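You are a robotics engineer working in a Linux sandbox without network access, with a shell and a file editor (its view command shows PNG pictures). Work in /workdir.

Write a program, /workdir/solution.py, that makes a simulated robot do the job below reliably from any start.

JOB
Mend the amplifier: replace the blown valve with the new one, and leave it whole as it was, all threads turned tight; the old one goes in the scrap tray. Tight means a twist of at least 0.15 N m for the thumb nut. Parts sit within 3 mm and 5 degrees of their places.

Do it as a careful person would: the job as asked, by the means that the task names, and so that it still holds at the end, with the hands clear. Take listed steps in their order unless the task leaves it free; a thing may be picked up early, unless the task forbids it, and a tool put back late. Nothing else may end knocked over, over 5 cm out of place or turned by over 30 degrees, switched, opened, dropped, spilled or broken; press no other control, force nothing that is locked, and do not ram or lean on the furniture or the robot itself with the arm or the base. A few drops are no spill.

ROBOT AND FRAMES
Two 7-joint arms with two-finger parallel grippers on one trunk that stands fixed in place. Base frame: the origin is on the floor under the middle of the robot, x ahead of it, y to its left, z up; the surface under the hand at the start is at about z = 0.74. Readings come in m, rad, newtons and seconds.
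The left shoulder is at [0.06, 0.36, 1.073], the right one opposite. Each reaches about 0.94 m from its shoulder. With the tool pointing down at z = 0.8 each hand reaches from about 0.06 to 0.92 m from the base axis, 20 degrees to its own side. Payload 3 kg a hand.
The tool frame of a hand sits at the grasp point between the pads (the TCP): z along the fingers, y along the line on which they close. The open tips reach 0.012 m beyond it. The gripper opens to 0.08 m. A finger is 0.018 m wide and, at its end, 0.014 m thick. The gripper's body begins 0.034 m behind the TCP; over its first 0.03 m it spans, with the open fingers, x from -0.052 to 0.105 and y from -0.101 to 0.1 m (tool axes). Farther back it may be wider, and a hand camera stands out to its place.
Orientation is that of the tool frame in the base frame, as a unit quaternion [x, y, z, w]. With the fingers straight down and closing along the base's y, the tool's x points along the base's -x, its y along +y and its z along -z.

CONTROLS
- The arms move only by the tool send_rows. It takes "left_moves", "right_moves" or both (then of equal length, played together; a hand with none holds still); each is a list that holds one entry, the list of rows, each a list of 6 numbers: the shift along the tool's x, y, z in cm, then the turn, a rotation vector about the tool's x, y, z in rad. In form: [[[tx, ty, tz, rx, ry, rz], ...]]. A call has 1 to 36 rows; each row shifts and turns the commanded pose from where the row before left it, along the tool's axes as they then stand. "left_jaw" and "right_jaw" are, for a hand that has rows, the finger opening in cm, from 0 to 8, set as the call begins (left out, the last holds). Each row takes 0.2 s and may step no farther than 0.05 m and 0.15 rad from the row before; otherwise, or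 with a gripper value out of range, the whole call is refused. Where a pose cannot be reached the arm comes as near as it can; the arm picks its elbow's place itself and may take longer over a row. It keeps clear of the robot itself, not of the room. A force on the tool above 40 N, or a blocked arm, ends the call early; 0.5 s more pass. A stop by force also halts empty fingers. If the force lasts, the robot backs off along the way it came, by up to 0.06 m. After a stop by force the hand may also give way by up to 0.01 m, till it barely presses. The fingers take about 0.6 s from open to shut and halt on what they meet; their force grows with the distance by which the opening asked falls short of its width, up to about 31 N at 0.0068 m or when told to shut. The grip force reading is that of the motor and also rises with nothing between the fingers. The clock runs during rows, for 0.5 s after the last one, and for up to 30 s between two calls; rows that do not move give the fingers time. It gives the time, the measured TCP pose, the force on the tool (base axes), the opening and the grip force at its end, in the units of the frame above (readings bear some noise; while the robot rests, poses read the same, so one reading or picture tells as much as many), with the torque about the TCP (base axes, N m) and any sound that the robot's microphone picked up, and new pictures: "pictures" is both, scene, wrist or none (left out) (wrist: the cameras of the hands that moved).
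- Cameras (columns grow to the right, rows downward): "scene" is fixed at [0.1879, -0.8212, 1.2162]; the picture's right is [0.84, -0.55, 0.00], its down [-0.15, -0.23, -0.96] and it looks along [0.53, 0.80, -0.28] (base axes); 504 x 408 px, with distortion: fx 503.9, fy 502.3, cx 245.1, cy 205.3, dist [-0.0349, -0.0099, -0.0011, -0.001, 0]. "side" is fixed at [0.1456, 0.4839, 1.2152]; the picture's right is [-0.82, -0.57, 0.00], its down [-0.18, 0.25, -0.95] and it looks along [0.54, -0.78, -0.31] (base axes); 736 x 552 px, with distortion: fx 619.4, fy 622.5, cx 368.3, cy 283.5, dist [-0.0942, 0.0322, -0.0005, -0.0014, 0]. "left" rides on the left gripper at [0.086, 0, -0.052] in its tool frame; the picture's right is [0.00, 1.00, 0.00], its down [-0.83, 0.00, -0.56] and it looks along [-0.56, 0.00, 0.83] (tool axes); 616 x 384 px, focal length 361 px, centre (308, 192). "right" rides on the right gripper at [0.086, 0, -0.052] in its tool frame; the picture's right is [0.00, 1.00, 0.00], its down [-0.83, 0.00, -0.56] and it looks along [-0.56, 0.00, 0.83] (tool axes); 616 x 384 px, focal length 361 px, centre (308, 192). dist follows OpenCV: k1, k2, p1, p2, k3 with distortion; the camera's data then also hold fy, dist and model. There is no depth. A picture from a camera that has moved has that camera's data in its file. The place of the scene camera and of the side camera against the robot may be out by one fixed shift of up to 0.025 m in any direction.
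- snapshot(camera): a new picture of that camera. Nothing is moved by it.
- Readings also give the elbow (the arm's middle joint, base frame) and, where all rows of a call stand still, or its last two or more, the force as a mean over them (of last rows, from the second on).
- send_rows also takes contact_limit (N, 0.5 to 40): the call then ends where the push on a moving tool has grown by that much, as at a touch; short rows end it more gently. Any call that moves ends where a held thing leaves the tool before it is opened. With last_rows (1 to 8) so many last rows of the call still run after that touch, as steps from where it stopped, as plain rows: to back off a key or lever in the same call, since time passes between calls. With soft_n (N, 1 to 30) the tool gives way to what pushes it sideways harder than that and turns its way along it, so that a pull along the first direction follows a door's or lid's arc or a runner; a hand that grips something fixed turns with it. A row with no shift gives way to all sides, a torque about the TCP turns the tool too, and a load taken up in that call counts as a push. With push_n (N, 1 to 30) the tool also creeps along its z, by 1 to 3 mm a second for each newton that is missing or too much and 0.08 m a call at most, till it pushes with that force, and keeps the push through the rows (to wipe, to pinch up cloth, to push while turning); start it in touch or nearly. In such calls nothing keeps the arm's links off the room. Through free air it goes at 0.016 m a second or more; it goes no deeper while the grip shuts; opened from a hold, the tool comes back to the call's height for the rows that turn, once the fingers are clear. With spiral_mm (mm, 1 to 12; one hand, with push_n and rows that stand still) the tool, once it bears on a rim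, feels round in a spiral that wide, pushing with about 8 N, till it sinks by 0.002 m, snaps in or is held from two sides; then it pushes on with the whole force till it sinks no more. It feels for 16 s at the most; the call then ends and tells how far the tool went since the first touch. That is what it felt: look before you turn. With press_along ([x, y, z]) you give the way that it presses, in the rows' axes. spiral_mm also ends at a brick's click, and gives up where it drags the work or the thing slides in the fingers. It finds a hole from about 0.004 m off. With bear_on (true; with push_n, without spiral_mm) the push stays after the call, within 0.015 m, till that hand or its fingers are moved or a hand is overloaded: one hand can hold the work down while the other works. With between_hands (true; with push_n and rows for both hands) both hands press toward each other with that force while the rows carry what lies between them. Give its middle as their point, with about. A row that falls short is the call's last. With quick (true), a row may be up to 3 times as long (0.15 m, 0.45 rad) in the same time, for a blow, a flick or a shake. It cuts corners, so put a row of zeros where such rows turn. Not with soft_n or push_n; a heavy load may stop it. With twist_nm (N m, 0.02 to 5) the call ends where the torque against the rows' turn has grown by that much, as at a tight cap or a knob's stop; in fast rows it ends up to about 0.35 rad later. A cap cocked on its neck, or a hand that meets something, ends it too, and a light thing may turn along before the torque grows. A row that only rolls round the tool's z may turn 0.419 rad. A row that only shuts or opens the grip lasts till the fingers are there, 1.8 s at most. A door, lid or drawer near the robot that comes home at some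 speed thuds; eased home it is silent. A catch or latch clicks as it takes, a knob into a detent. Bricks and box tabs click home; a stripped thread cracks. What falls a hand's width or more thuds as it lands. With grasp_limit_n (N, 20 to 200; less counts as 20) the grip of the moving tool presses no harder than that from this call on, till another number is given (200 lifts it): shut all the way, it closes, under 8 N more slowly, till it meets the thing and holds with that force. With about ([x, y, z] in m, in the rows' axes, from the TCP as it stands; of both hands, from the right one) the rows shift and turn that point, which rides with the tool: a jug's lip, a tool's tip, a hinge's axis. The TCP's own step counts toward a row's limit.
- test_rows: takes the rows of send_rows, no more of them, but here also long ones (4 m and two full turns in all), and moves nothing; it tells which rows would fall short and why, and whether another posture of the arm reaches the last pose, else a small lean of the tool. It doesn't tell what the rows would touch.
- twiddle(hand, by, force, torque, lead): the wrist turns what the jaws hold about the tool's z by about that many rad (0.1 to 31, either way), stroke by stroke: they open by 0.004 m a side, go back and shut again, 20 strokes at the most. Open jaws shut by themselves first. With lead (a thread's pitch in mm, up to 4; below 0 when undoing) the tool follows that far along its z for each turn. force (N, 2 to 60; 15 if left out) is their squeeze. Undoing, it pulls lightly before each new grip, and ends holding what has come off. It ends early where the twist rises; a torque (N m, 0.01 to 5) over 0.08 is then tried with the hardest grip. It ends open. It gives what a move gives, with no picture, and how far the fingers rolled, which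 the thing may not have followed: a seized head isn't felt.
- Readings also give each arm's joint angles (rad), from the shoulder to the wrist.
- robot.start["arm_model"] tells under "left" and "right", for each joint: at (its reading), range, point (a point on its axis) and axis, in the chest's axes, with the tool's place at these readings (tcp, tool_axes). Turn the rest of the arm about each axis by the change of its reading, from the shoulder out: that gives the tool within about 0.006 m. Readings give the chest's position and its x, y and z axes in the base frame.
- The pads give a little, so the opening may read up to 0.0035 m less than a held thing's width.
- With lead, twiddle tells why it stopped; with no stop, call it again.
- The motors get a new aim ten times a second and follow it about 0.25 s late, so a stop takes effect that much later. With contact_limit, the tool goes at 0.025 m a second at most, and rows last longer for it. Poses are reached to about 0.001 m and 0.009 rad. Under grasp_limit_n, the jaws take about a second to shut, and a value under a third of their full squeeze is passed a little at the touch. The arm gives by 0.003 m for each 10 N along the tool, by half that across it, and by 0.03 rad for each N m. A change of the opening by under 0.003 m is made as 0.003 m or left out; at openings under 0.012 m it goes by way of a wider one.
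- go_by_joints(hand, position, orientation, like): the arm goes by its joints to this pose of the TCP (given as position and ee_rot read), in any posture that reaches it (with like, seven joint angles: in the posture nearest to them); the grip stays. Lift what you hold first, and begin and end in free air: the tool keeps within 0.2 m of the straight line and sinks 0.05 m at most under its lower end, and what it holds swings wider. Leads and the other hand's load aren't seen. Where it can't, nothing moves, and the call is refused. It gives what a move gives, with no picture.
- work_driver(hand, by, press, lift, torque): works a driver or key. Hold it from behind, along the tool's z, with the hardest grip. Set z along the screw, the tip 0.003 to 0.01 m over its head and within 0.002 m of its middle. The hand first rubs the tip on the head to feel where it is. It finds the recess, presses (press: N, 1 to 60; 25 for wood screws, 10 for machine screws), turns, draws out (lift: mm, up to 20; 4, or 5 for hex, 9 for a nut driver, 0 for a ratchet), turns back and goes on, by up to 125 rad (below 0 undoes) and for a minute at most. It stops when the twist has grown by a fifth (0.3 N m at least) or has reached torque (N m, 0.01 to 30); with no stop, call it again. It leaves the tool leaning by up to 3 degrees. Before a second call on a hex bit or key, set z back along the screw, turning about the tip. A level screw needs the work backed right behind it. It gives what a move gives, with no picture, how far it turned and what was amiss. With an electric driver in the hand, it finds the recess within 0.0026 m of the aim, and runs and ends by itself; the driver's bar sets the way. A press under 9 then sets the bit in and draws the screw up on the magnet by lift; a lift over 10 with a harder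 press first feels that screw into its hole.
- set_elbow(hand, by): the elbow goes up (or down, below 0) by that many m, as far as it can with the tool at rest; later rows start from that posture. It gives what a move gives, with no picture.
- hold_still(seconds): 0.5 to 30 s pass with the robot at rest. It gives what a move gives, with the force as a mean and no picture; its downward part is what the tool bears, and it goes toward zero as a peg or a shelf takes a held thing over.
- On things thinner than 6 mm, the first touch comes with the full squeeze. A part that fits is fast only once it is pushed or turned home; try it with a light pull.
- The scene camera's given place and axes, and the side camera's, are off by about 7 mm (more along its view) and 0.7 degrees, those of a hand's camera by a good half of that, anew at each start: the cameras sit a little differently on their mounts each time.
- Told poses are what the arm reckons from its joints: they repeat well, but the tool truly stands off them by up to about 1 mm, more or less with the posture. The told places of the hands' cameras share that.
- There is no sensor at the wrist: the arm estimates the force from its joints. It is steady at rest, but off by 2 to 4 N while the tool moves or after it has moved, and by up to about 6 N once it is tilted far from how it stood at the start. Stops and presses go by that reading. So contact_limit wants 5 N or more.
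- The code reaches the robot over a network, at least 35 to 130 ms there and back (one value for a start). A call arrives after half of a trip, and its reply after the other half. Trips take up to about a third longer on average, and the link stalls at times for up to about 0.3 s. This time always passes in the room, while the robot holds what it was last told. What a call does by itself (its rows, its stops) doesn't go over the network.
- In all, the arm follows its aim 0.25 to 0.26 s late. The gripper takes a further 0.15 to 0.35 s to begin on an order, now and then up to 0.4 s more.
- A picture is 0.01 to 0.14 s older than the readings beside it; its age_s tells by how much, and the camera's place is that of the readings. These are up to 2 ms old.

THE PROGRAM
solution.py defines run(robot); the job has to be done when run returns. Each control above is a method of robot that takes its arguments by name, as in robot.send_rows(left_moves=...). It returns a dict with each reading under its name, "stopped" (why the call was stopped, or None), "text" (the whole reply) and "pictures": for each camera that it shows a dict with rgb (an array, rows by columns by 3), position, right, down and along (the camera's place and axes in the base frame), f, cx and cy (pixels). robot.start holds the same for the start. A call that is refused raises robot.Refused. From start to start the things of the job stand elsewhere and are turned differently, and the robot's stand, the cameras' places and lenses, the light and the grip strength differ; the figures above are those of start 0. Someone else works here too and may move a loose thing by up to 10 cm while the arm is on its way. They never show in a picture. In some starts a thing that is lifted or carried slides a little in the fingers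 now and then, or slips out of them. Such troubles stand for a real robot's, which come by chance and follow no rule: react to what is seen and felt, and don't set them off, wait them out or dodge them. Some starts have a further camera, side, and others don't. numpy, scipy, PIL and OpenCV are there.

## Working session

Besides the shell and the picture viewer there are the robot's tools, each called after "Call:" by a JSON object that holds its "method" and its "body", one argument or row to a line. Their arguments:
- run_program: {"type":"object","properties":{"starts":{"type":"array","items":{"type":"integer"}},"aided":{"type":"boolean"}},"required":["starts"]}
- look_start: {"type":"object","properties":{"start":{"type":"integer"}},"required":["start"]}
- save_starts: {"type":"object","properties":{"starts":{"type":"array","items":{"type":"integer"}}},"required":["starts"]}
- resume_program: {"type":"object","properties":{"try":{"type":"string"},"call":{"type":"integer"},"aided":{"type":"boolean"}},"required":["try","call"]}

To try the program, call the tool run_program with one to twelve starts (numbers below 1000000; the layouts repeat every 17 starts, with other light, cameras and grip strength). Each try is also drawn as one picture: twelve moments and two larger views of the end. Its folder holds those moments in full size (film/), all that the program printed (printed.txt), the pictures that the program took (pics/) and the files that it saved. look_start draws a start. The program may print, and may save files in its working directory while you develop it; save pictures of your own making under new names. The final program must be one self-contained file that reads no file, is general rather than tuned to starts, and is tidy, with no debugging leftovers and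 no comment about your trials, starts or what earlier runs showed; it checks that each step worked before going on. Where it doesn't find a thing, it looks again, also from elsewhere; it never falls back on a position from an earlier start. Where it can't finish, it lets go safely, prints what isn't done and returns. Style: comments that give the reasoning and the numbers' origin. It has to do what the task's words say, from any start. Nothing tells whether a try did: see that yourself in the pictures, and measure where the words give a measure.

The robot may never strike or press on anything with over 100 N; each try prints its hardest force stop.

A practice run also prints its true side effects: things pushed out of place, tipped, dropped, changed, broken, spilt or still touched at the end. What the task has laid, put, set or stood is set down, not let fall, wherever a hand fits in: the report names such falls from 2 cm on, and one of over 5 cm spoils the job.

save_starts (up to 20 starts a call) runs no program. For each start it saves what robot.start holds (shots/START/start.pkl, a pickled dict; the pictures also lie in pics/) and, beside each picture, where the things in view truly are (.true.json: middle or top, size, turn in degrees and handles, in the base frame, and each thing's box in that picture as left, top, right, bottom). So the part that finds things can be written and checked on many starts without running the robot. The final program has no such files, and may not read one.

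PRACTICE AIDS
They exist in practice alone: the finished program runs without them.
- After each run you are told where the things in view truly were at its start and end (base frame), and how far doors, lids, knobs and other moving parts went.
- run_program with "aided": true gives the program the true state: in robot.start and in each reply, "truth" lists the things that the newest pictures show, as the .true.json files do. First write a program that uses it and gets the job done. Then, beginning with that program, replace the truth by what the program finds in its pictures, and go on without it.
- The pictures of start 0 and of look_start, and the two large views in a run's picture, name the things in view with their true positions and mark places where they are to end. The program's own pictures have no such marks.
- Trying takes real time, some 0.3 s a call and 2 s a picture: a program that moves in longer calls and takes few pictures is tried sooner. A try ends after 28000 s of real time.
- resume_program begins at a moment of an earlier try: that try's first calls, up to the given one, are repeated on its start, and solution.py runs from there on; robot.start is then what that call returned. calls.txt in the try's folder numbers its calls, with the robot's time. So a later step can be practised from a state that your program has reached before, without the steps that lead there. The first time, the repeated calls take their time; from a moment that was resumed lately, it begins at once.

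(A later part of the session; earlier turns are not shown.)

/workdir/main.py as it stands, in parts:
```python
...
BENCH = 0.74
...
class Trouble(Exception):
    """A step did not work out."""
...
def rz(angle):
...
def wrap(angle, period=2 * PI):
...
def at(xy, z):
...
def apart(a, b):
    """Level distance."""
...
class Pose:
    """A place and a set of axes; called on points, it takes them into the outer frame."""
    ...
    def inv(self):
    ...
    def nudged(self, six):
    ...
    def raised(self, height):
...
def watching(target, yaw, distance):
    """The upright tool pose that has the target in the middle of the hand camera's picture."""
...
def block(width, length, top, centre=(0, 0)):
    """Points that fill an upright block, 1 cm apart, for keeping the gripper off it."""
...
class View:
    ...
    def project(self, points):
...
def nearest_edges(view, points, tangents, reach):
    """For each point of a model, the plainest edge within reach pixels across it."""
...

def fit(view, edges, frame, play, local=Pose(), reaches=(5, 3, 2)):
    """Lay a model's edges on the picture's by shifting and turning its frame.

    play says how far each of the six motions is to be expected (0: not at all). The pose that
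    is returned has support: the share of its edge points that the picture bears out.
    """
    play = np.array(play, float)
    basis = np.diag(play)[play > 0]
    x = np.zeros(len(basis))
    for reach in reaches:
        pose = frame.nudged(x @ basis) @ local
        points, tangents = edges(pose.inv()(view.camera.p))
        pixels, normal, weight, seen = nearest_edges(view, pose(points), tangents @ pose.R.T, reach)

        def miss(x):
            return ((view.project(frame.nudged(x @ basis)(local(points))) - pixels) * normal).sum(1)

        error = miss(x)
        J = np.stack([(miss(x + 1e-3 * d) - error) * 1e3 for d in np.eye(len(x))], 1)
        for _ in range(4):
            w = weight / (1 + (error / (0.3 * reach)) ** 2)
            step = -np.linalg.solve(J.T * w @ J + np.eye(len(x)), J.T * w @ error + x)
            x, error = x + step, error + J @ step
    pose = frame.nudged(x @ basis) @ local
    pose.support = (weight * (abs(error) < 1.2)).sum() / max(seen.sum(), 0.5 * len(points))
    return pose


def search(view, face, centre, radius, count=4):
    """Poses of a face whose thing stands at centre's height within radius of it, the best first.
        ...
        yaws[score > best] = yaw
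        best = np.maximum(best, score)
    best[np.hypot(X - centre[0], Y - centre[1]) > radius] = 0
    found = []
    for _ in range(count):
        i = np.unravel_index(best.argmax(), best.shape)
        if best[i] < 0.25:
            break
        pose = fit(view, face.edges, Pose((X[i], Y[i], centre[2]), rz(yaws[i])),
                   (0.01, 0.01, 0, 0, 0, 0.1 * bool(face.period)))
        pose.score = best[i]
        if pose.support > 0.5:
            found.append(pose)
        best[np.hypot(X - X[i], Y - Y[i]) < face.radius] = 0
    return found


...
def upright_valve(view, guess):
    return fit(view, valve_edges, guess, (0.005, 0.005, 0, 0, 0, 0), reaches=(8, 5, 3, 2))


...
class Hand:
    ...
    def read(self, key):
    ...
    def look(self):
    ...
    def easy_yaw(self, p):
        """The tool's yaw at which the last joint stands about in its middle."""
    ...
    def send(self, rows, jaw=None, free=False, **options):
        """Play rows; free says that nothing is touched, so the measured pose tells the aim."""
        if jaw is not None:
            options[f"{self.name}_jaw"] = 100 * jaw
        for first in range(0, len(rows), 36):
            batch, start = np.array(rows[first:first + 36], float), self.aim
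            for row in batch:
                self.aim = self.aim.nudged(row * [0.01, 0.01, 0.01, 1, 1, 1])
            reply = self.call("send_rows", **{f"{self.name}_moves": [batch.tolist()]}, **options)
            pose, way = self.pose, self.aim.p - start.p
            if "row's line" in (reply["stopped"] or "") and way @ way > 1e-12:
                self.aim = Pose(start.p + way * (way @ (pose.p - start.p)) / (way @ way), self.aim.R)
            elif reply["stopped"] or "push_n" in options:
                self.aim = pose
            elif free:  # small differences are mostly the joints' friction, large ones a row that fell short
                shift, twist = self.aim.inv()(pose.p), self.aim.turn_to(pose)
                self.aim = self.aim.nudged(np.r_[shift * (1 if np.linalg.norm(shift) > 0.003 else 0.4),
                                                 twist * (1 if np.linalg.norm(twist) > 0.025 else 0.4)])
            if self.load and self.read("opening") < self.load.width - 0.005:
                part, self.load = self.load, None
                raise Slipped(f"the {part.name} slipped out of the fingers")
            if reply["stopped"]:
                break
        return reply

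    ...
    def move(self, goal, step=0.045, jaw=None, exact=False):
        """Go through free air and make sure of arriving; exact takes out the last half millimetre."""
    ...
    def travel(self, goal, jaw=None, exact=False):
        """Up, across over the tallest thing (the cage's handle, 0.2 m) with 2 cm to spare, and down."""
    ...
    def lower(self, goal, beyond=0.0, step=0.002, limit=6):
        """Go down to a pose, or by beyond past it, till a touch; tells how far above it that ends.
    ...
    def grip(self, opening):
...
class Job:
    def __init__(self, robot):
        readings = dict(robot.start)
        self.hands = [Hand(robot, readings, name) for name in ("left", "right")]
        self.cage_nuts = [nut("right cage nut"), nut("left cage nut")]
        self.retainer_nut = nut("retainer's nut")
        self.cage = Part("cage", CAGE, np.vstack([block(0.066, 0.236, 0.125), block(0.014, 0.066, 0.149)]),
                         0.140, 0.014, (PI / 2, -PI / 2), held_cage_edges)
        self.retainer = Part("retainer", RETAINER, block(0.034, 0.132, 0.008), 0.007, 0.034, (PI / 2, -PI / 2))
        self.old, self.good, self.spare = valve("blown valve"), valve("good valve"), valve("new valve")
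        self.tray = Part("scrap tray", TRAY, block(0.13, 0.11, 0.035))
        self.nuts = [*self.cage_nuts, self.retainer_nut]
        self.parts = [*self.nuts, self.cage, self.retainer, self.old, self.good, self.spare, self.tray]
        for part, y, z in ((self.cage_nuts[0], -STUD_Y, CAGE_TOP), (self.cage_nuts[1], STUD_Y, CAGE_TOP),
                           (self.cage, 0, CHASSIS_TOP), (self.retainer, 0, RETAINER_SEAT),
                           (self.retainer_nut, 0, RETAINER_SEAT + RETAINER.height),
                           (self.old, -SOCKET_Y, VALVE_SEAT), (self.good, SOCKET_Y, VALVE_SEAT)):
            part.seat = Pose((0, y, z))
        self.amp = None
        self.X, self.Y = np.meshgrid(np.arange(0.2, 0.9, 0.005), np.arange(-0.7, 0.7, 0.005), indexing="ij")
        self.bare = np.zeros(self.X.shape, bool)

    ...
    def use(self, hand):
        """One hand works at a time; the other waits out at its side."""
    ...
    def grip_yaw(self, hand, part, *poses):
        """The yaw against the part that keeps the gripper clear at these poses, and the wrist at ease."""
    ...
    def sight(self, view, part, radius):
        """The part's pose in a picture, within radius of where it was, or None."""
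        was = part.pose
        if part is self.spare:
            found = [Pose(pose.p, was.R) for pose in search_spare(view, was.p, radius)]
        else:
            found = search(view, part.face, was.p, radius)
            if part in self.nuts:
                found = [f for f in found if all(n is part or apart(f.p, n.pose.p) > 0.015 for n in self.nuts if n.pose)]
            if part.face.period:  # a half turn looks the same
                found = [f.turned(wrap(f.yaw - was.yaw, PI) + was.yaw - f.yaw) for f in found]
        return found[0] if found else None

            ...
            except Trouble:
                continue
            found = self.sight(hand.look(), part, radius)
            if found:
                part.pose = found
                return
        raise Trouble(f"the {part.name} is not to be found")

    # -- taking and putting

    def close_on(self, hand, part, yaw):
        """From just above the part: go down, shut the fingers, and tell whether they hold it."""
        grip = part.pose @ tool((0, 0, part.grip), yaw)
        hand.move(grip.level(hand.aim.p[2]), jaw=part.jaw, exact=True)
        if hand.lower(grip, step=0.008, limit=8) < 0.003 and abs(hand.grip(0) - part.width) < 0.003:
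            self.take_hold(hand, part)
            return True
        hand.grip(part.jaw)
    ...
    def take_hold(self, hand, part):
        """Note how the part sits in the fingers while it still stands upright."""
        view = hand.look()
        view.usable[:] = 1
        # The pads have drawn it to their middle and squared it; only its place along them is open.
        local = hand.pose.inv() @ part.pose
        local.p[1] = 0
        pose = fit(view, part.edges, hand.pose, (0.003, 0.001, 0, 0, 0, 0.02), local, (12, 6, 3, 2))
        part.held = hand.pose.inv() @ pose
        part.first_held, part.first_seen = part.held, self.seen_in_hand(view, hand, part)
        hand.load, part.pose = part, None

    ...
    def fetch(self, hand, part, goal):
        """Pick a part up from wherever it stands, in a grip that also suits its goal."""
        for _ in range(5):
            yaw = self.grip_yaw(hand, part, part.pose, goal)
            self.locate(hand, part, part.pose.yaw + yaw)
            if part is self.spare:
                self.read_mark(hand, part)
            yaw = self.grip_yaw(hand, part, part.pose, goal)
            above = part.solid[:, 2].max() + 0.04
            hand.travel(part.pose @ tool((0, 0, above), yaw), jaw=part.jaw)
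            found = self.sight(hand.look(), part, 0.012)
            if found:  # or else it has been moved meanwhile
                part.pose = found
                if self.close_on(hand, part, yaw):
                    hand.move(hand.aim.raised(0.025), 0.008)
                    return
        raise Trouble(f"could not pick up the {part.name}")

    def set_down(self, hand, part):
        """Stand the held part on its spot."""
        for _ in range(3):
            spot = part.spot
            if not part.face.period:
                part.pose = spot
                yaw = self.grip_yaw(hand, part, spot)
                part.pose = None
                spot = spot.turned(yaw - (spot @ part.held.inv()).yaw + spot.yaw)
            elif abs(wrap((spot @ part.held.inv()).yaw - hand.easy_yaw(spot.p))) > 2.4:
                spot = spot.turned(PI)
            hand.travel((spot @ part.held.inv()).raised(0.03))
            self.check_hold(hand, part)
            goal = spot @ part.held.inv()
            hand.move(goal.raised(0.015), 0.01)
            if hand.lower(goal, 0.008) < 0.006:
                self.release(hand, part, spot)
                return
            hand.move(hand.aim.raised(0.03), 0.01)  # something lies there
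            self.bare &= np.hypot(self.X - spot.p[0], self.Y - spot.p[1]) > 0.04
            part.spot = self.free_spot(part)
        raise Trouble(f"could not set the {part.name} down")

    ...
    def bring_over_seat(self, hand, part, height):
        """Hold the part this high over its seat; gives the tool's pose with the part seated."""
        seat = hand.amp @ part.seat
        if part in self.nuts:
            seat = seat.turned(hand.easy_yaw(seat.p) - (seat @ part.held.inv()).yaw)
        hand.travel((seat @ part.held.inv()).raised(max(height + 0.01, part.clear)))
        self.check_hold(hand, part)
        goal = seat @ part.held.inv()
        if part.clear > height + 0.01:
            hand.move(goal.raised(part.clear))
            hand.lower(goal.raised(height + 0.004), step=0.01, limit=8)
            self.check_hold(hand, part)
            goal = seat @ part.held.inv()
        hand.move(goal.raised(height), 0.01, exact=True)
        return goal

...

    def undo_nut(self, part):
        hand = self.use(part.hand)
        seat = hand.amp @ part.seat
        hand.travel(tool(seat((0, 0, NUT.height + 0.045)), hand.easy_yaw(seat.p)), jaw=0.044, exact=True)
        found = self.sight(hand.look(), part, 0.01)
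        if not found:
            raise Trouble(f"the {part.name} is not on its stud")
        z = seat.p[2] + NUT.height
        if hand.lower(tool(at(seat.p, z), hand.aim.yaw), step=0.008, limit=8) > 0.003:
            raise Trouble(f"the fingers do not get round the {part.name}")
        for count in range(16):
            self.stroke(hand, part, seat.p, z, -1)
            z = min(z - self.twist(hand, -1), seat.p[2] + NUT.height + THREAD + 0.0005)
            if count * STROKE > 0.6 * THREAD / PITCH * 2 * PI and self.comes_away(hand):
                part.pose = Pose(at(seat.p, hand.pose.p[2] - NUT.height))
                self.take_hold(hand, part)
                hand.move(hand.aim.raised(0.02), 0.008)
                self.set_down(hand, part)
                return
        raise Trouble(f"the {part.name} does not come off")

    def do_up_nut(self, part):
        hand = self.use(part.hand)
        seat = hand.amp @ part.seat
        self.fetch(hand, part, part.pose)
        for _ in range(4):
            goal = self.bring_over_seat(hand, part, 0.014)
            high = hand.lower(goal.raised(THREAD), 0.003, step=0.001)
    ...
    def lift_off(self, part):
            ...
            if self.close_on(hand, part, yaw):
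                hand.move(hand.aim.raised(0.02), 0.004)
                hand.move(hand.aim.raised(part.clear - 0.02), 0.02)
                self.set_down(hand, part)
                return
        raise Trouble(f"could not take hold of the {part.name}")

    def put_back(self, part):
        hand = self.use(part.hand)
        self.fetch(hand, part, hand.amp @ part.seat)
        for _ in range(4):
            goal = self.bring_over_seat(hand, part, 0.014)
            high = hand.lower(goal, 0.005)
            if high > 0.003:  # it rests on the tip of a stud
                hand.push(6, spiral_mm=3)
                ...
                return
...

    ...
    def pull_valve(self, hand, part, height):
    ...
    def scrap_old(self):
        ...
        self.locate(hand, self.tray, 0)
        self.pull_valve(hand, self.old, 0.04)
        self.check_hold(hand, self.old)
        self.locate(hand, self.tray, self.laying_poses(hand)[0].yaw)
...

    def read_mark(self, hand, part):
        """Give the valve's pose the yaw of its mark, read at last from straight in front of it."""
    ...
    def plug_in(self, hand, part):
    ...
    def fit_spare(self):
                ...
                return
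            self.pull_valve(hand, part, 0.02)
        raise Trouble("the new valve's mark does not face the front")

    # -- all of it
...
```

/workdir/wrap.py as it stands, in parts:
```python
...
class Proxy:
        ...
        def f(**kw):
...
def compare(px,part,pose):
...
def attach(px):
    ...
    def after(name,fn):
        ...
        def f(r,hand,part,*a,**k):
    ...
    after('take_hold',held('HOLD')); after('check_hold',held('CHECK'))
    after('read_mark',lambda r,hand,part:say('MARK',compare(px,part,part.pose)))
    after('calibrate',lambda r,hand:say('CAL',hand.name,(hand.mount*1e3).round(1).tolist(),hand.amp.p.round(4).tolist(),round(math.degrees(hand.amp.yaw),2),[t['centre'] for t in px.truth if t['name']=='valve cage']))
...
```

```bash
cd /workdir && for s in 0 2 5 10; do echo "== $s"; grep -E "^    " runs/015_start$s/log.txt | cut -c1-220; done
```

```text
== 0
    CAL right [-4.1, 0.0, 3.8, -0.8, -3.3, -2.2] [0.7058, -0.1936, 0.74] 0.08 [[0.706, -0.195, 0.864]]
    SPOT cage right [0.625, 0.115, 0.74] -1.57
    SPOT retainer right [0.355, 0.14, 0.74] 0.0
    SPOT right cage nut right [0.415, 0.27, 0.74] 0.0
    SPOT left cage nut right [0.35, 0.32, 0.74] 0.0
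    SPOT retainer's nut right [0.35, 0.255, 0.74] 0.0
    SIGHT right cage nut at [0.7058, -0.2949, 0.922] yaw -0.0 tilt 0.0 ERR [-0.2, 1.1, 0.0] yaw 0.0 truetilt 0
    HOLD right cage nut at [0.704, -0.2946, 0.9326] yaw -0.0 tilt 0.0 ERR [-1.0, 0.4, -0.4] yaw -1.0 truetilt 0 sup0 0.92 slid [-0.0, -0.0, 0.0] [0.0, 0.0, 0.0]
    CHECK right cage nut at [0.4134, 0.2699, 0.7777] yaw -81.6 tilt 0.2 ERR [-1.6, 1.9, -0.3] yaw -0.6 truetilt 0 sup0 0.92 slid [-0.4, 1.2, 0.4] [0.1, 0.2, -0.1]
    SIGHT left cage nut at [0.7056, -0.0929, 0.922] yaw -0.0 tilt 0.0 ERR [-0.4, 1.1, 0.0] yaw 0.0 truetilt 0
    HOLD left cage nut at [0.7042, -0.0931, 0.9327] yaw 0.0 tilt 0.0 ERR [-0.8, 0.9, -0.3] yaw 95.0 truetilt 0 sup0 0.87 slid [0.0, 0.0, -0.0] [0.0, 0.0, 0.0]
    CHECK left cage nut at [0.349, 0.3199, 0.7754] yaw -100.8 tilt 0.1 ERR [-1.0, 1.9, 0.4] yaw 95.2 truetilt 0 sup0 0.87 slid [-1.4, 1.1, 0.3] [0.2, -0.1, -0.0]
    HOLD cage at [0.7057, -0.1941, 0.8645] yaw -0.0 tilt 0.0 ERR [-0.3, 0.9, 0.5] yaw -0.0 truetilt 0 sup0 0.86 slid [-0.0, -0.0, 0.0] [0.0, 0.0, 0.0]
    CHECK cage at [0.6228, 0.115, 0.8439] yaw -90.1 tilt 0.2 ERR [-1.2, 1.0, -0.1] yaw -0.1 truetilt 0 sup0 0.86 slid [2.0, 0.1, 0.3] [-0.0, -0.1, -0.0]
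    SIGHT retainer's nut at [0.7053, -0.1937, 0.895] yaw -0.0 tilt 0.0 ERR [-0.7, 1.3, 0.0] yaw 0.0 truetilt 0
    HOLD retainer's nut at [0.7034, -0.1938, 0.9061] yaw 0.0 tilt 0.0 ERR [-1.6, 0.2, 0.1] yaw 100.0 truetilt 0 sup0 0.92 slid [0.0, 0.0, -0.0] [0.0, 0.0, 0.0]
    CHECK retainer's nut at [0.3497, 0.2547, 0.7751] yaw -94.6 tilt 0.3 ERR [-0.3, 1.7, 0.1] yaw 100.4 truetilt 0 sup0 0.92 slid [-0.6, 1.1, 0.3] [-0.1, 0.2, -0.1]
    HOLD retainer at [0.7051, -0.1934, 0.884] yaw 0.1 tilt 0.0 ERR [0.1, 1.6, 0.0] yaw 0.1 truetilt 1 sup0 0.82 slid [0.0, -0.0, -0.0] [0.0, 0.0, 0.0]
    CHECK retainer at [0.3554, 0.1396, 0.7735] yaw 0.1 tilt 0.3 ERR [-0.6, 1.6, 0.5] yaw 0.1 truetilt 0 sup0 0.82 slid [0.4, 0.0, 0.1] [-0.1, -0.2, 0.0]
    TROUBLE there is no room for the retainer
== 2
    CAL left [-1.0, -1.0, -0.8, -0.1, 2.7, 2.9] [0.7061, 0.055, 0.74] -0.03 [[0.706, 0.055, 0.864]]
    CAL right [-3.6, 1.8, -4.6, -7.0, 1.8, 2.4] [0.7057, 0.0544, 0.74] 0.17 [[0.706, 0.055, 0.864]]
    SPOT cage left [0.705, 0.36, 0.74] -1.57
    SPOT retainer left [0.435, 0.39, 0.74] 0.0
    SPOT right cage nut left [0.495, 0.515, 0.74] 0.0
    SPOT left cage nut left [0.41, 0.52, 0.74] 0.0
    SPOT retainer's nut left [0.525, 0.595, 0.74] 0.0
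    SIGHT right cage nut at [0.7063, -0.046, 0.922] yaw -0.0 tilt 0.0 ERR [0.3, 0.0, -0.0] yaw 0.0 truetilt 0
    HOLD right cage nut at [0.7064, -0.0447, 0.9336] yaw -0.0 tilt 0.0 ERR [0.4, 1.3, -0.4] yaw 99.0 truetilt 0 sup0 0.93 slid [0.0, -0.0, 0.0] [0.0, 0.0, 0.0]
    CHECK right cage nut at [0.4952, 0.5152, 0.7758] yaw -97.9 tilt 0.2 ERR [2.2, -0.8, -1.2] yaw 98.1 truetilt 0 sup0 0.93 slid [-0.7, 0.5, 2.5] [0.1, -0.2, -0.0]
    SIGHT left cage nut at [0.7065, 0.156, 0.922] yaw -0.0 tilt 0.0 ERR [0.5, -0.0, -0.0] yaw 0.0 truetilt 0
    HOLD left cage nut at [0.706, 0.1576, 0.9333] yaw 0.0 tilt 0.0 ERR [0.0, 1.6, 0.3] yaw 98.0 truetilt 0 sup0 0.95 slid [0.0, 0.0, -0.0] [0.0, 0.0, 0.0]
    CHECK left cage nut at [0.4095, 0.5202, 0.7761] yaw -127.8 tilt 0.4 ERR [1.5, -0.8, -0.9] yaw 98.2 truetilt 0 sup0 0.95 slid [0.0, 0.4, 0.6] [0.2, 0.1, -0.0]
    HOLD cage at [0.7066, 0.0558, 0.8645] yaw 0.1 tilt 0.0 ERR [0.6, 0.8, 0.5] yaw 0.1 truetilt 0 sup0 0.66 slid [-0.0, 0.0, -0.0] [0.0, 0.0, 0.0]
    CHECK cage at [0.7044, 0.3618, 0.8423] yaw -90.5 tilt 1.4 ERR [1.4, 0.8, -1.7] yaw -0.5 truetilt 0 sup0 0.66 slid [-1.4, -0.9, 1.3] [0.5, 1.3, 0.8]
    SIGHT retainer's nut at [0.7063, 0.055, 0.895] yaw -0.0 tilt 0.0 ERR [0.3, 0.0, 0.0] yaw 0.0 truetilt 0
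    HOLD retainer's nut at [0.7062, 0.0556, 0.9065] yaw 0.0 tilt 0.0 ERR [0.2, 0.6, 0.5] yaw 104.0 truetilt 0 sup0 0.93 slid [0.0, 0.0, -0.0] [0.0, 0.0, 0.0]
    CHECK retainer's nut at [0.5247, 0.5944, 0.7772] yaw -120.3 tilt 0.1 ERR [0.7, 0.4, 0.2] yaw 103.7 truetilt 1 sup0 0.93 slid [-0.2, 0.3, 0.7] [-0.0, -0.1, -0.0]
    HOLD retainer at [0.7062, 0.0548, 0.884] yaw -0.1 tilt 0.0 ERR [0.2, -0.2, -0.0] yaw -0.1 truetilt 0 sup0 0.78 slid [0.0, 0.0, -0.0] [0.0, 0.0, 0.0]
    CHECK retainer at [0.4347, 0.3891, 0.7734] yaw 0.2 tilt 0.7 ERR [0.7, 0.1, 0.4] yaw 0.2 truetilt 0 sup0 0.78 slid [0.2, 0.6, -0.4] [-0.1, -0.4, 0.1]
    SPOT retainer left [0.36, 0.38, 0.74] 0.0
    CHECK retainer at [0.3601, 0.3792, 0.7733] yaw 0.6 tilt 0.3 ERR [0.1, 0.2, 0.3] yaw -0.4 truetilt 0 sup0 0.78 slid [-0.2, -0.2, -1.1] [-0.1, -0.5, -0.0]
    SPOT retainer left [0.4, 0.46, 0.74] -1.57
    CHECK retainer at [0.4007, 0.4599, 0.773] yaw 90.0 tilt 0.4 ERR [0.7, -0.1, 0.0] yaw -0.0 truetilt 0 sup0 0.78 slid [-0.4, 0.2, 0.2] [-0.5, -0.2, 0.1]
    SPOT retainer left [0.41, 0.315, 0.74] -1.57
    TROUBLE could not set the retainer down
== 5
    CAL left [-2.5, -2.7, -7.1, 3.0, -1.5, -0.3] [0.6564, 0.0049, 0.74] 0.0 [[0.656, 0.005, 0.864]]
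    CAL right [-0.9, -0.9, 6.7, -7.9, 1.8, -1.2] [0.655, 0.005, 0.74] 0.02 [[0.656, 0.005, 0.864]]
    SPOT cage left [0.655, 0.315, 0.74] -1.57
    SPOT retainer left [0.47, -0.105, 0.74] 0.0
    SPOT right cage nut left [0.385, 0.29, 0.74] 0.0
    SPOT left cage nut left [0.385, 0.37, 0.74] 0.0
    SPOT retainer's nut left [0.42, 0.45, 0.74] 0.0
    SIGHT right cage nut at [0.6565, -0.0963, 0.922] yaw -0.0 tilt 0.0 ERR [0.5, -0.3, -0.0] yaw 0.0 truetilt 0
    HOLD right cage nut at [0.6566, -0.0949, 0.9331] yaw 0.0 tilt 0.0 ERR [0.6, 1.1, 0.1] yaw 103.0 truetilt 0 sup0 0.95 slid [0.0, 0.0, 0.0] [0.0, 0.0, 0.0]
    CHECK right cage nut at [0.3853, 0.2903, 0.7774] yaw -124.4 tilt 0.3 ERR [0.3, -0.7, 0.4] yaw 102.6 truetilt 0 sup0 0.95 slid [-0.6, -0.0, -0.2] [0.0, 0.3, 0.0]
    SIGHT left cage nut at [0.6565, 0.1056, 0.922] yaw -0.0 tilt 0.0 ERR [0.5, -0.4, -0.0] yaw 0.0 truetilt 0
    HOLD left cage nut at [0.6558, 0.1071, 0.9335] yaw -0.0 tilt 0.0 ERR [-0.2, 1.1, 0.5] yaw 99.0 truetilt 0 sup0 1.00 slid [0.0, 0.0, -0.0] [0.0, 0.0, 0.0]
    CHECK left cage nut at [0.3846, 0.3694, 0.7766] yaw -157.2 tilt 0.5 ERR [0.6, -0.6, -0.4] yaw 98.8 truetilt 0 sup0 1.00 slid [-0.2, 0.0, 0.4] [-0.1, 0.4, -0.0]
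    HOLD cage at [0.6575, 0.0052, 0.8645] yaw 0.0 tilt 0.0 ERR [0.5, 0.2, 0.5] yaw 0.0 truetilt 0 sup0 0.79 slid [0.0, -0.0, -0.0] [0.0, 0.0, 0.0]
    CHECK cage at [0.6563, 0.3155, 0.8434] yaw -90.3 tilt 1.4 ERR [1.3, 0.5, -0.6] yaw -0.3 truetilt 0 sup0 0.79 slid [-0.0, -0.3, 1.1] [0.2, 1.1, 0.5]
    SIGHT retainer's nut at [0.6562, 0.0049, 0.895] yaw -0.0 tilt 0.0 ERR [0.2, -0.1, 0.0] yaw 0.0 truetilt 0
    HOLD retainer's nut at [0.6564, 0.0061, 0.9067] yaw 0.0 tilt 0.0 ERR [0.4, 1.1, 0.7] yaw 97.0 truetilt 0 sup0 0.97 slid [0.0, -0.0, -0.0] [0.0, 0.0, 0.0]
    CHECK retainer's nut at [0.4202, 0.4485, 0.7762] yaw -118.3 tilt 0.3 ERR [0.2, -0.5, 0.2] yaw 96.7 truetilt 0 sup0 0.97 slid [-0.4, 0.0, 0.6] [0.1, 0.1, -0.0]
    HOLD retainer at [0.6565, 0.0047, 0.884] yaw 0.0 tilt 0.0 ERR [0.5, -0.3, 0.0] yaw 0.0 truetilt 0 sup0 0.82 slid [0.0, 0.0, 0.0] [0.0, 0.0, 0.0]
    CHECK retainer at [0.4697, -0.1041, 0.7746] yaw 0.0 tilt 0.2 ERR [0.7, -0.1, 0.6] yaw 0.0 truetilt 0 sup0 0.82 slid [-0.0, 0.6, -0.3] [-0.3, -0.1, -0.0]
    SPOT retainer left [0.43, 0.53, 0.74] -1.57
    CHECK retainer at [0.4307, 0.5291, 0.7735] yaw 90.1 tilt 0.1 ERR [0.7, 0.1, 0.5] yaw 0.1 truetilt 0 sup0 0.82 slid [0.6, -0.4, 0.2] [-0.2, -0.2, -0.2]
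    SPOT retainer left [0.775, 0.54, 0.74] 0.0
    CHECK retainer at [0.7757, 0.54, 0.7754] yaw 0.0 tilt 0.3 ERR [-0.3, -0.0, 0.4] yaw 0.0 truetilt 0 sup0 0.82 slid [0.1, 0.5, -0.5] [-0.2, -0.1, -0.0]
    SPOT retainer left [0.35, 0.485, 0.74] 0.0
    TROUBLE could not set the retainer down
== 10
    CAL left [4.1, 3.9, -2.6, -13.6, -1.5, 0.0] [0.656, 0.0057, 0.74] 0.03 [[0.656, 0.005, 0.864]]
    CAL right [3.0, -2.0, 1.2, -0.6, 2.5, -3.0] [0.6569, 0.0062, 0.74] 0.05 [[0.656, 0.005, 0.864]]
    SPOT cage left [0.655, 0.305, 0.74] -1.57
    SPOT retainer left [0.385, 0.335, 0.74] 0.0
    SPOT right cage nut left [0.765, 0.49, 0.74] 0.0
    SPOT left cage nut left [0.445, 0.46, 0.74] 0.0
    SPOT retainer's nut left [0.36, 0.465, 0.74] 0.0
    SIGHT right cage nut at [0.6561, -0.0955, 0.922] yaw -0.0 tilt 0.0 ERR [0.1, 0.5, 0.0] yaw 0.0 truetilt 0
    HOLD right cage nut at [0.6557, -0.095, 0.9337] yaw -0.0 tilt 0.0 ERR [-0.3, 0.0, 0.7] yaw 101.0 truetilt 0 sup0 0.91 slid [0.0, 0.0, 0.0] [0.0, 0.0, 0.0]
    TROUBLE the right cage nut slipped out of the fingers
```

```bash
cd /workdir && tail -n 22 runs/015_start0/log.txt | cut -c1-330; echo; tail -n 22 runs/015_start10/log.txt | cut -c1-330
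```

```text
#309 t=426 r lift_off>close_on>lower {'contact_limit': 8} p=[0.7057, -0.1938, 0.8872] yaw=1.571 q7=-1.13 el=1.29 F=[-1.5, -0.7, 0.8] Tz=0.2 o=0.0537 g=0.0 
#310 t=428 r lift_off>close_on>grip {'right_jaw': 0} p=[0.7056, -0.194, 0.8864] yaw=1.578 q7=-1.13 el=1.29 F=[-1.7, -0.6, 0.8] Tz=0.29 o=0.0337 g=31.1 
#311 t=428 PIC p027_right_close_on-take_hold.pkl
    HOLD retainer at [0.7051, -0.1934, 0.884] yaw 0.1 tilt 0.0 ERR [0.1, 1.6, 0.0] yaw 0.1 truetilt 1 sup0 0.82 slid [0.0, -0.0, -0.0] [0.0, 0.0, 0.0]
#313 t=430 r lift_off>move  p=[0.7052, -0.1933, 0.9066] yaw=1.578 q7=-1.14 el=1.29 F=[0.2, -1.0, -1.8] Tz=0.13 o=0.0337 g=31.2 
#314 t=430 r lift_off>move  p=[0.7055, -0.1933, 0.9117] yaw=1.578 q7=-1.15 el=1.30 F=[1.0, -1.8, -1.7] Tz=0.08 o=0.0337 g=30.7 
#316 t=432 r lift_off>set_down>travel>move  p=[0.705, -0.1944, 0.9716] yaw=1.578 q7=-1.18 el=1.32 F=[0.6, -1.7, -0.4] Tz=0.18 o=0.0337 g=31.1 
#318 t=435 r lift_off>set_down>travel>move  p=[0.3554, 0.1395, 0.9716] yaw=1.578 q7=-0.38 el=1.36 F=[-0.2, -1.7, -0.1] Tz=0.12 o=0.0337 g=30.6 
#320 t=437 r lift_off>set_down>travel>move  p=[0.3559, 0.1394, 0.776] yaw=1.578 q7=-0.14 el=1.27 F=[-1.1, -1.7, -0.1] Tz=0.18 o=0.0337 g=31.1 
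#321 t=437 PIC p028_right_set_down-check_hold.pkl
    CHECK retainer at [0.3554, 0.1396, 0.7735] yaw 0.1 tilt 0.3 ERR [-0.6, 1.6, 0.5] yaw 0.1 truetilt 0 sup0 0.82 slid [0.4, 0.0, 0.1] [-0.1, -0.2, 0.0]
#322 t=438 r lift_off>set_down>move  p=[0.3558, 0.1394, 0.7613] yaw=1.578 q7=-0.13 el=1.26 F=[-0.3, -1.3, 0.5] Tz=0.05 o=0.0337 g=31.1 
#323 t=440 r lift_off>set_down>lower {'contact_limit': 6} p=[0.3567, 0.1397, 0.7526] yaw=1.576 q7=-0.13 el=1.26 F=[-1.3, -1.6, 0.9] Tz=0.05 o=0.0337 g=31.6 stopped in row 7 (right hand): touch
#324 t=441 r lift_off>set_down>lower  p=[0.3555, 0.1399, 0.7545] yaw=1.578 q7=-0.13 el=1.26 F=[-0.9, -1.3, -1.6] Tz=0.0 o=0.0337 g=30.3 
#325 t=442 r lift_off>set_down>lower {'contact_limit': 6} p=[0.3564, 0.1398, 0.7527] yaw=1.576 q7=-0.13 el=1.26 F=[-0.8, 0.4, -1.1] Tz=0.05 o=0.0337 g=31.0 stopped in row 4 (right hand): touch
#326 t=443 r lift_off>set_down>lower  p=[0.3561, 0.1398, 0.7543] yaw=1.576 q7=-0.13 el=1.26 F=[-0.9, -0.3, -1.0] Tz=0.04 o=0.0337 g=31.2 
#328 t=445 r lift_off>set_down>move  p=[0.3561, 0.1397, 0.7842] yaw=1.576 q7=-0.15 el=1.28 F=[0.3, -1.5, -2.3] Tz=-0.03 o=0.0337 g=31.1 
    TROUBLE there is no room for the retainer
#329 t=446 l stand_clear>grip {'left_jaw': 5.0} p=[0.3, 0.6183, 1.1491] yaw=-0.000 q7=-0.05 el=1.24 F=[-0.8, 0.4, -0.7] Tz=0.09 o=0.0499 g=0.0 
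#330 t=447 l stand_clear>travel>move  p=[0.3, 0.6183, 1.1491] yaw=-0.000 q7=-0.05 el=1.24 F=[-0.8, 0.5, -0.9] Tz=0.09 o=0.0499 g=0.0 
cpu 8
#331 t=447 PIC p029_scene_.pkl

#147 t=187 l undo_nut>stroke>grip {'left_jaw': 0} p=[0.6556, -0.0955, 0.9339] yaw=2.729 q7=-2.83 el=1.24 F=[0.5, -0.4, -0.2] Tz=0.12 o=0.0235 g=44.8 
#148 t=190 l undo_nut>twist  p=[0.6565, -0.0951, 0.9349] yaw=1.143 q7=1.57 el=1.22 F=[2.2, -0.7, 0.0] Tz=0.13 o=0.0235 g=44.6 
#149 t=191 l undo_nut>comes_away>shift  p=[0.6565, -0.0951, 0.9349] yaw=1.139 q7=1.57 el=1.22 F=[1.3, -1.6, -6.9] Tz=0.13 o=0.0235 g=45.3 
#150 t=192 l undo_nut>comes_away>shift  p=[0.6565, -0.0951, 0.9349] yaw=1.139 q7=1.57 el=1.22 F=[-0.5, -0.7, 0.1] Tz=0.12 o=0.0235 g=44.9 
#151 t=193 l undo_nut>stroke>let_go>grip {'left_jaw': 3.6999999999999997} p=[0.6565, -0.0952, 0.9349] yaw=1.148 q7=1.58 el=1.22 F=[-0.2, -1.5, -0.5] Tz=-0.05 o=0.0374 g=0.1 
#152 t=194 l undo_nut>stroke  p=[0.6555, -0.0956, 0.935] yaw=1.148 q7=1.58 el=1.22 F=[-0.2, -1.7, -0.1] Tz=0.14 o=0.0374 g=0.0 
#153 t=197 l undo_nut>stroke  p=[0.6559, -0.0951, 0.9353] yaw=2.706 q7=-2.86 el=1.24 F=[1.1, -0.8, -0.9] Tz=-0.05 o=0.0374 g=0.1 
#154 t=198 l undo_nut>stroke>grip {'left_jaw': 0} p=[0.6559, -0.0955, 0.9351] yaw=2.719 q7=-2.85 el=1.24 F=[0.6, -1.6, -0.6] Tz=-0.03 o=0.0235 g=45.5 
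#155 t=201 l undo_nut>twist  p=[0.6563, -0.0952, 0.9363] yaw=1.134 q7=1.55 el=1.22 F=[-0.1, -0.6, -0.7] Tz=0.0 o=0.0235 g=45.4 
#156 t=202 l undo_nut>comes_away>shift  p=[0.6562, -0.0953, 0.9385] yaw=1.132 q7=1.55 el=1.22 F=[0.0, -0.7, -1.2] Tz=0.07 o=0.0235 g=45.4 
#157 t=203 l undo_nut>comes_away>shift  p=[0.6562, -0.0952, 0.9407] yaw=1.132 q7=1.55 el=1.22 F=[0.3, -0.4, -1.0] Tz=-0.09 o=0.0235 g=45.1 
#158 t=203 PIC p029_left_undo_nut-take_hold.pkl
    HOLD right cage nut at [0.6557, -0.095, 0.9337] yaw -0.0 tilt 0.0 ERR [-0.3, 0.0, 0.7] yaw 101.0 truetilt 0 sup0 0.91 slid [0.0, 0.0, 0.0] [0.0, 0.0, 0.0]
#160 t=205 l undo_nut>move  p=[0.6558, -0.0954, 0.9608] yaw=1.132 q7=1.56 el=1.23 F=[0.8, -1.3, -0.6] Tz=0.01 o=0.0 g=31.2 stopped in row 3 (left hand): the held thing left the tool; the commanded pose is now the measured one
    TROUBLE the right cage nut slipped out of the fingers
#161 t=206 l stand_clear>grip {'left_jaw': 5.0} p=[0.6558, -0.0954, 0.9607] yaw=1.132 q7=1.56 el=1.23 F=[0.7, -1.3, -0.5] Tz=0.01 o=0.0498 g=0.1 
#162 t=207 l stand_clear>travel>move  p=[0.6557, -0.0954, 0.9719] yaw=1.132 q7=1.57 el=1.23 F=[1.2, -1.0, -0.2] Tz=0.11 o=0.0498 g=0.0 
#164 t=212 l stand_clear>travel>move  p=[0.3012, 0.6197, 1.1505] yaw=0.000 q7=0.02 el=1.22 F=[0.6, -1.1, -0.3] Tz=-0.18 o=0.0498 g=0.0 
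#165 t=214 r stand_clear>grip {'right_jaw': 5.0} p=[0.2987, -0.6204, 1.1486] yaw=0.002 q7=-0.80 el=1.37 F=[-1.4, 0.3, 1.3] Tz=-0.13 o=0.05 g=0.0 
#166 t=215 r stand_clear>travel>move  p=[0.2987, -0.6203, 1.1486] yaw=0.002 q7=-0.80 el=1.37 F=[-1.4, 0.2, 1.3] Tz=-0.12 o=0.05 g=0.1 
cpu 8
#167 t=215 PIC p030_scene_.pkl
```

```bash
cd /workdir && python3 - <<'E'
import re
s=open('main.py').read()
def rep(a,b,n=1):
    global s
    assert s.count(a)>=1,(a,s.count(a))
    if n: assert s.count(a)==n,(a,s.count(a))
    s=s.replace(a,b)
rep('''def fit(view, edges, frame, play, local=Pose(), reaches=(5, 3, 2)):
    """Lay a model's edges on the picture's by shifting and turning its frame.
''','''def fit(views, edges, frame, play, local=Pose(), reaches=(5, 3, 2)):
    """Lay a model's edges on the pictures' by shifting and turning its frame.
''')
rep('''        points, tangents = edges(pose.inv()(view.camera.p))
        pixels, normal, weight, seen = nearest_edges(view, pose(points), tangents @ pose.R.T, reach)

        def miss(x):
            return ((view.project(frame.nudged(x @ basis)(local(points))) - pixels) * normal).sum(1)
''','''        models = [(view, *edges(pose.inv()(view.camera.p))) for view in views]
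        matches = [nearest_edges(view, pose(points), tangents @ pose.R.T, reach) for view, points, tangents in models]
        pixels, normal, weight, seen = map(np.concatenate, zip(*matches))

        def miss(x):
            moved = frame.nudged(x @ basis) @ local
            return ((np.vstack([view.project(moved(points)) for view, points, _ in models]) - pixels) * normal).sum(1)
''')
rep("max(seen.sum(), 0.5 * len(points))","max(seen.sum(), 0.5 * len(seen))")
rep("fit(view, face.edges","fit([view], face.edges")
rep("fit(view, valve_edges","fit([view], valve_edges")
rep("fit(view, part.edges","fit([view], part.edges",2)
rep("block(0.034, 0.132, 0.008), 0.007, 0.034","block(0.034, 0.132, 0.008), 0.0125, 0.034")
rep('''                part, self.load = self.load, None
                raise''','''                part, self.load = self.load, None
                part.pose = self.pose @ part.held
                raise''')
rep('''    # -- taking and putting
''','''    def find_fallen(self, hand, part):
        """Find a part that has slipped, at whatever height it came to rest, from three sides."""
        was = part.pose
        hand.grip(0.08)
        hand.move(hand.aim.raised(0.03), 0.015)
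        for distance, radius in ((0.25, 0.05), (0.38, 0.2)):
            views = []
            for swing in (0, 0.9, -0.9):
                hand.travel(watching(was.p, hand.easy_yaw(was.p) + swing, distance))
                views.append(hand.look())
            guesses = []
            for z in np.arange(BENCH, was.p[2] + 0.005, 0.008):
                if part.face:
                    guesses += [pose for view in views for pose in search(view, part.face, at(was.p, z), radius, 2)]
                else:
                    guesses.append(Pose(at(was.p, z)))
            edges = part.face.edges if part.face else part.edges
            found = [fit(views, edges, guess, (0.005, 0.005, 0.005, 0.05, 0.05, 0.05), reaches=(8, 5, 3, 2))
                     for guess in guesses]
            found = [f for f in found if f.support > 0.55 and not self.is_other_nut(part, f)]
            if found:
                pose = max(found, key=lambda f: f.support)
                period = part.face.period if part.face else 0
                part.pose = Pose(pose.p, rz(was.yaw + (wrap(pose.yaw - was.yaw, period) if period else 0)))
                return
        raise Trouble(f"the {part.name} fell and is not to be found")

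    def is_other_nut(self, part, pose):
        return part in self.nuts and any(n is not part and apart(pose.p, n.pose.p) < 0.015 for n in self.nuts)

    # -- taking and putting

    def carry(self, hand, part, take, put, goal=None):
        """Take a part and put it somewhere; if it slips on the way, find it and go on from there."""
        for _ in range(4):
            try:
                take()
                return put()
            except Slipped:
                self.find_fallen(hand, part)

                def take():
                    self.fetch(hand, part, goal or part.pose)
        raise Trouble(f"the {part.name} keeps slipping")
''')
rep('''            found = search(view, part.face, was.p, radius)
            if part in self.nuts:
                found = [f for f in found if all(n is part or apart(f.p, n.pose.p) > 0.015 for n in self.nuts if n.pose)]
''','''            found = [f for f in search(view, part.face, was.p, radius) if not self.is_other_nut(part, f)]
''')
rep('''        else:
            found = [f for f in search(view, part.face''','''        elif not part.face:
            found = [f for f in [upright_valve(view, was)] if f.support > 0.4]
        else:
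            found = [f for f in search(view, part.face''')
rep("if part is self.spare:\n            found = [Pose","if part is self.spare and was.p[2] < BENCH + 0.03:\n            found = [Pose")
rep('''                    hand.move(hand.aim.raised(0.025), 0.008)
                    return
        raise Trouble(f"could not pick up the {part.name}")
''','''                    return self.lift(hand, part)
        raise Trouble(f"could not pick up the {part.name}")

    @staticmethod
    def lift(hand, part):
        """Straight up, slowly while it may still be on its stud or in its hole."""
        hand.move(hand.aim.raised(0.02), 0.005)
        if part.clear > 0.03:
            hand.move(hand.aim.raised(part.clear - 0.02), 0.02)
''')
rep('''    def undo_nut(self, part):
        hand = self.use(part.hand)
        seat''','''    def undo_nut(self, part):
        hand = self.use(part.hand)
        self.carry(hand, part, lambda: self.unscrew(hand, part), lambda: self.set_down(hand, part))

    def unscrew(self, hand, part):
        seat''')
rep('''                hand.move(hand.aim.raised(0.02), 0.008)
                self.set_down(hand, part)
                return
        raise Trouble(f"the {part.name} does not come off")

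    def do_up_nut(self, part):
        hand = self.use(part.hand)
        seat = hand.amp @ part.seat
        self.fetch(hand, part, part.pose)
        for _ in range(4):
''','''                return self.lift(hand, part)
        raise Trouble(f"the {part.name} does not come off")

    def do_up_nut(self, part):
        hand = self.use(part.hand)
        self.carry(hand, part, lambda: self.fetch(hand, part, part.pose), lambda: self.screw_on(hand, part))

    def screw_on(self, hand, part):
        seat = hand.amp @ part.seat
        for _ in range(4):
''')
rep('''        hand = self.use(part.hand)
        part.pose = hand.amp @ part.seat
        yaw = self.grip_yaw(hand, part, part.pose)
''','''        hand = self.use(part.hand)
        self.carry(hand, part, lambda: self.take_off_seat(hand, part), lambda: self.set_down(hand, part))

    def take_off_seat(self, hand, part):
        part.pose = hand.amp @ part.seat
        yaw = self.grip_yaw(hand, part, part.pose)
''')
rep('''                hand.move(hand.aim.raised(0.02), 0.004)
                hand.move(hand.aim.raised(part.clear - 0.02), 0.02)
                self.set_down(hand, part)
                return
''','''                return self.lift(hand, part)
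''')
rep('''        self.fetch(hand, part, hand.amp @ part.seat)
        for _ in range(4):
            goal = self.bring_over_seat(hand, part, 0.014)
            high = hand.lower(goal, 0.005)''','''        seat = hand.amp @ part.seat
        self.carry(hand, part, lambda: self.fetch(hand, part, seat), lambda: self.lay_on_seat(hand, part), seat)

    def lay_on_seat(self, hand, part):
        for _ in range(4):
            goal = self.bring_over_seat(hand, part, 0.014)
            high = hand.lower(goal, 0.005)''')
rep('''        self.pull_valve(hand, self.old, 0.04)
        self.check_hold''','''        self.carry(hand, self.old, lambda: self.pull_valve(hand, self.old, 0.04), lambda: self.lay_in_tray(hand))

    def lay_in_tray(self, hand):
        self.check_hold''')
rep('''        self.fetch(hand, part, hand.amp @ part.seat)
        for _ in range(3):
            self.plug_in(hand, part)
            self.read_mark(hand, part)
''','''        seat = hand.amp @ part.seat
        for take in (lambda: self.fetch(hand, part, seat), *[lambda: self.pull_valve(hand, part, 0.02)] * 2):
            self.carry(hand, part, take, lambda: self.plug_in(hand, part), seat)
            self.read_mark(hand, part)
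''')
rep('''                return
            self.pull_valve(hand, part, 0.02)
''','''                return
''')
rep('''            if not part.face.period:
                part.pose = spot''','''            if not part.face.period:
                part.pose = spot''')
open('main.py','w').write(s)
w=open('wrap.py').read()
w=w.replace("    after('read_mark'","    after('find_fallen',lambda r,hand,part:say('FALLEN',compare(px,part,part.pose)))\n    after('read_mark'")
open('wrap.py','w').write(w)
E
python3 -c "import main"
```

```text
(no output)
```

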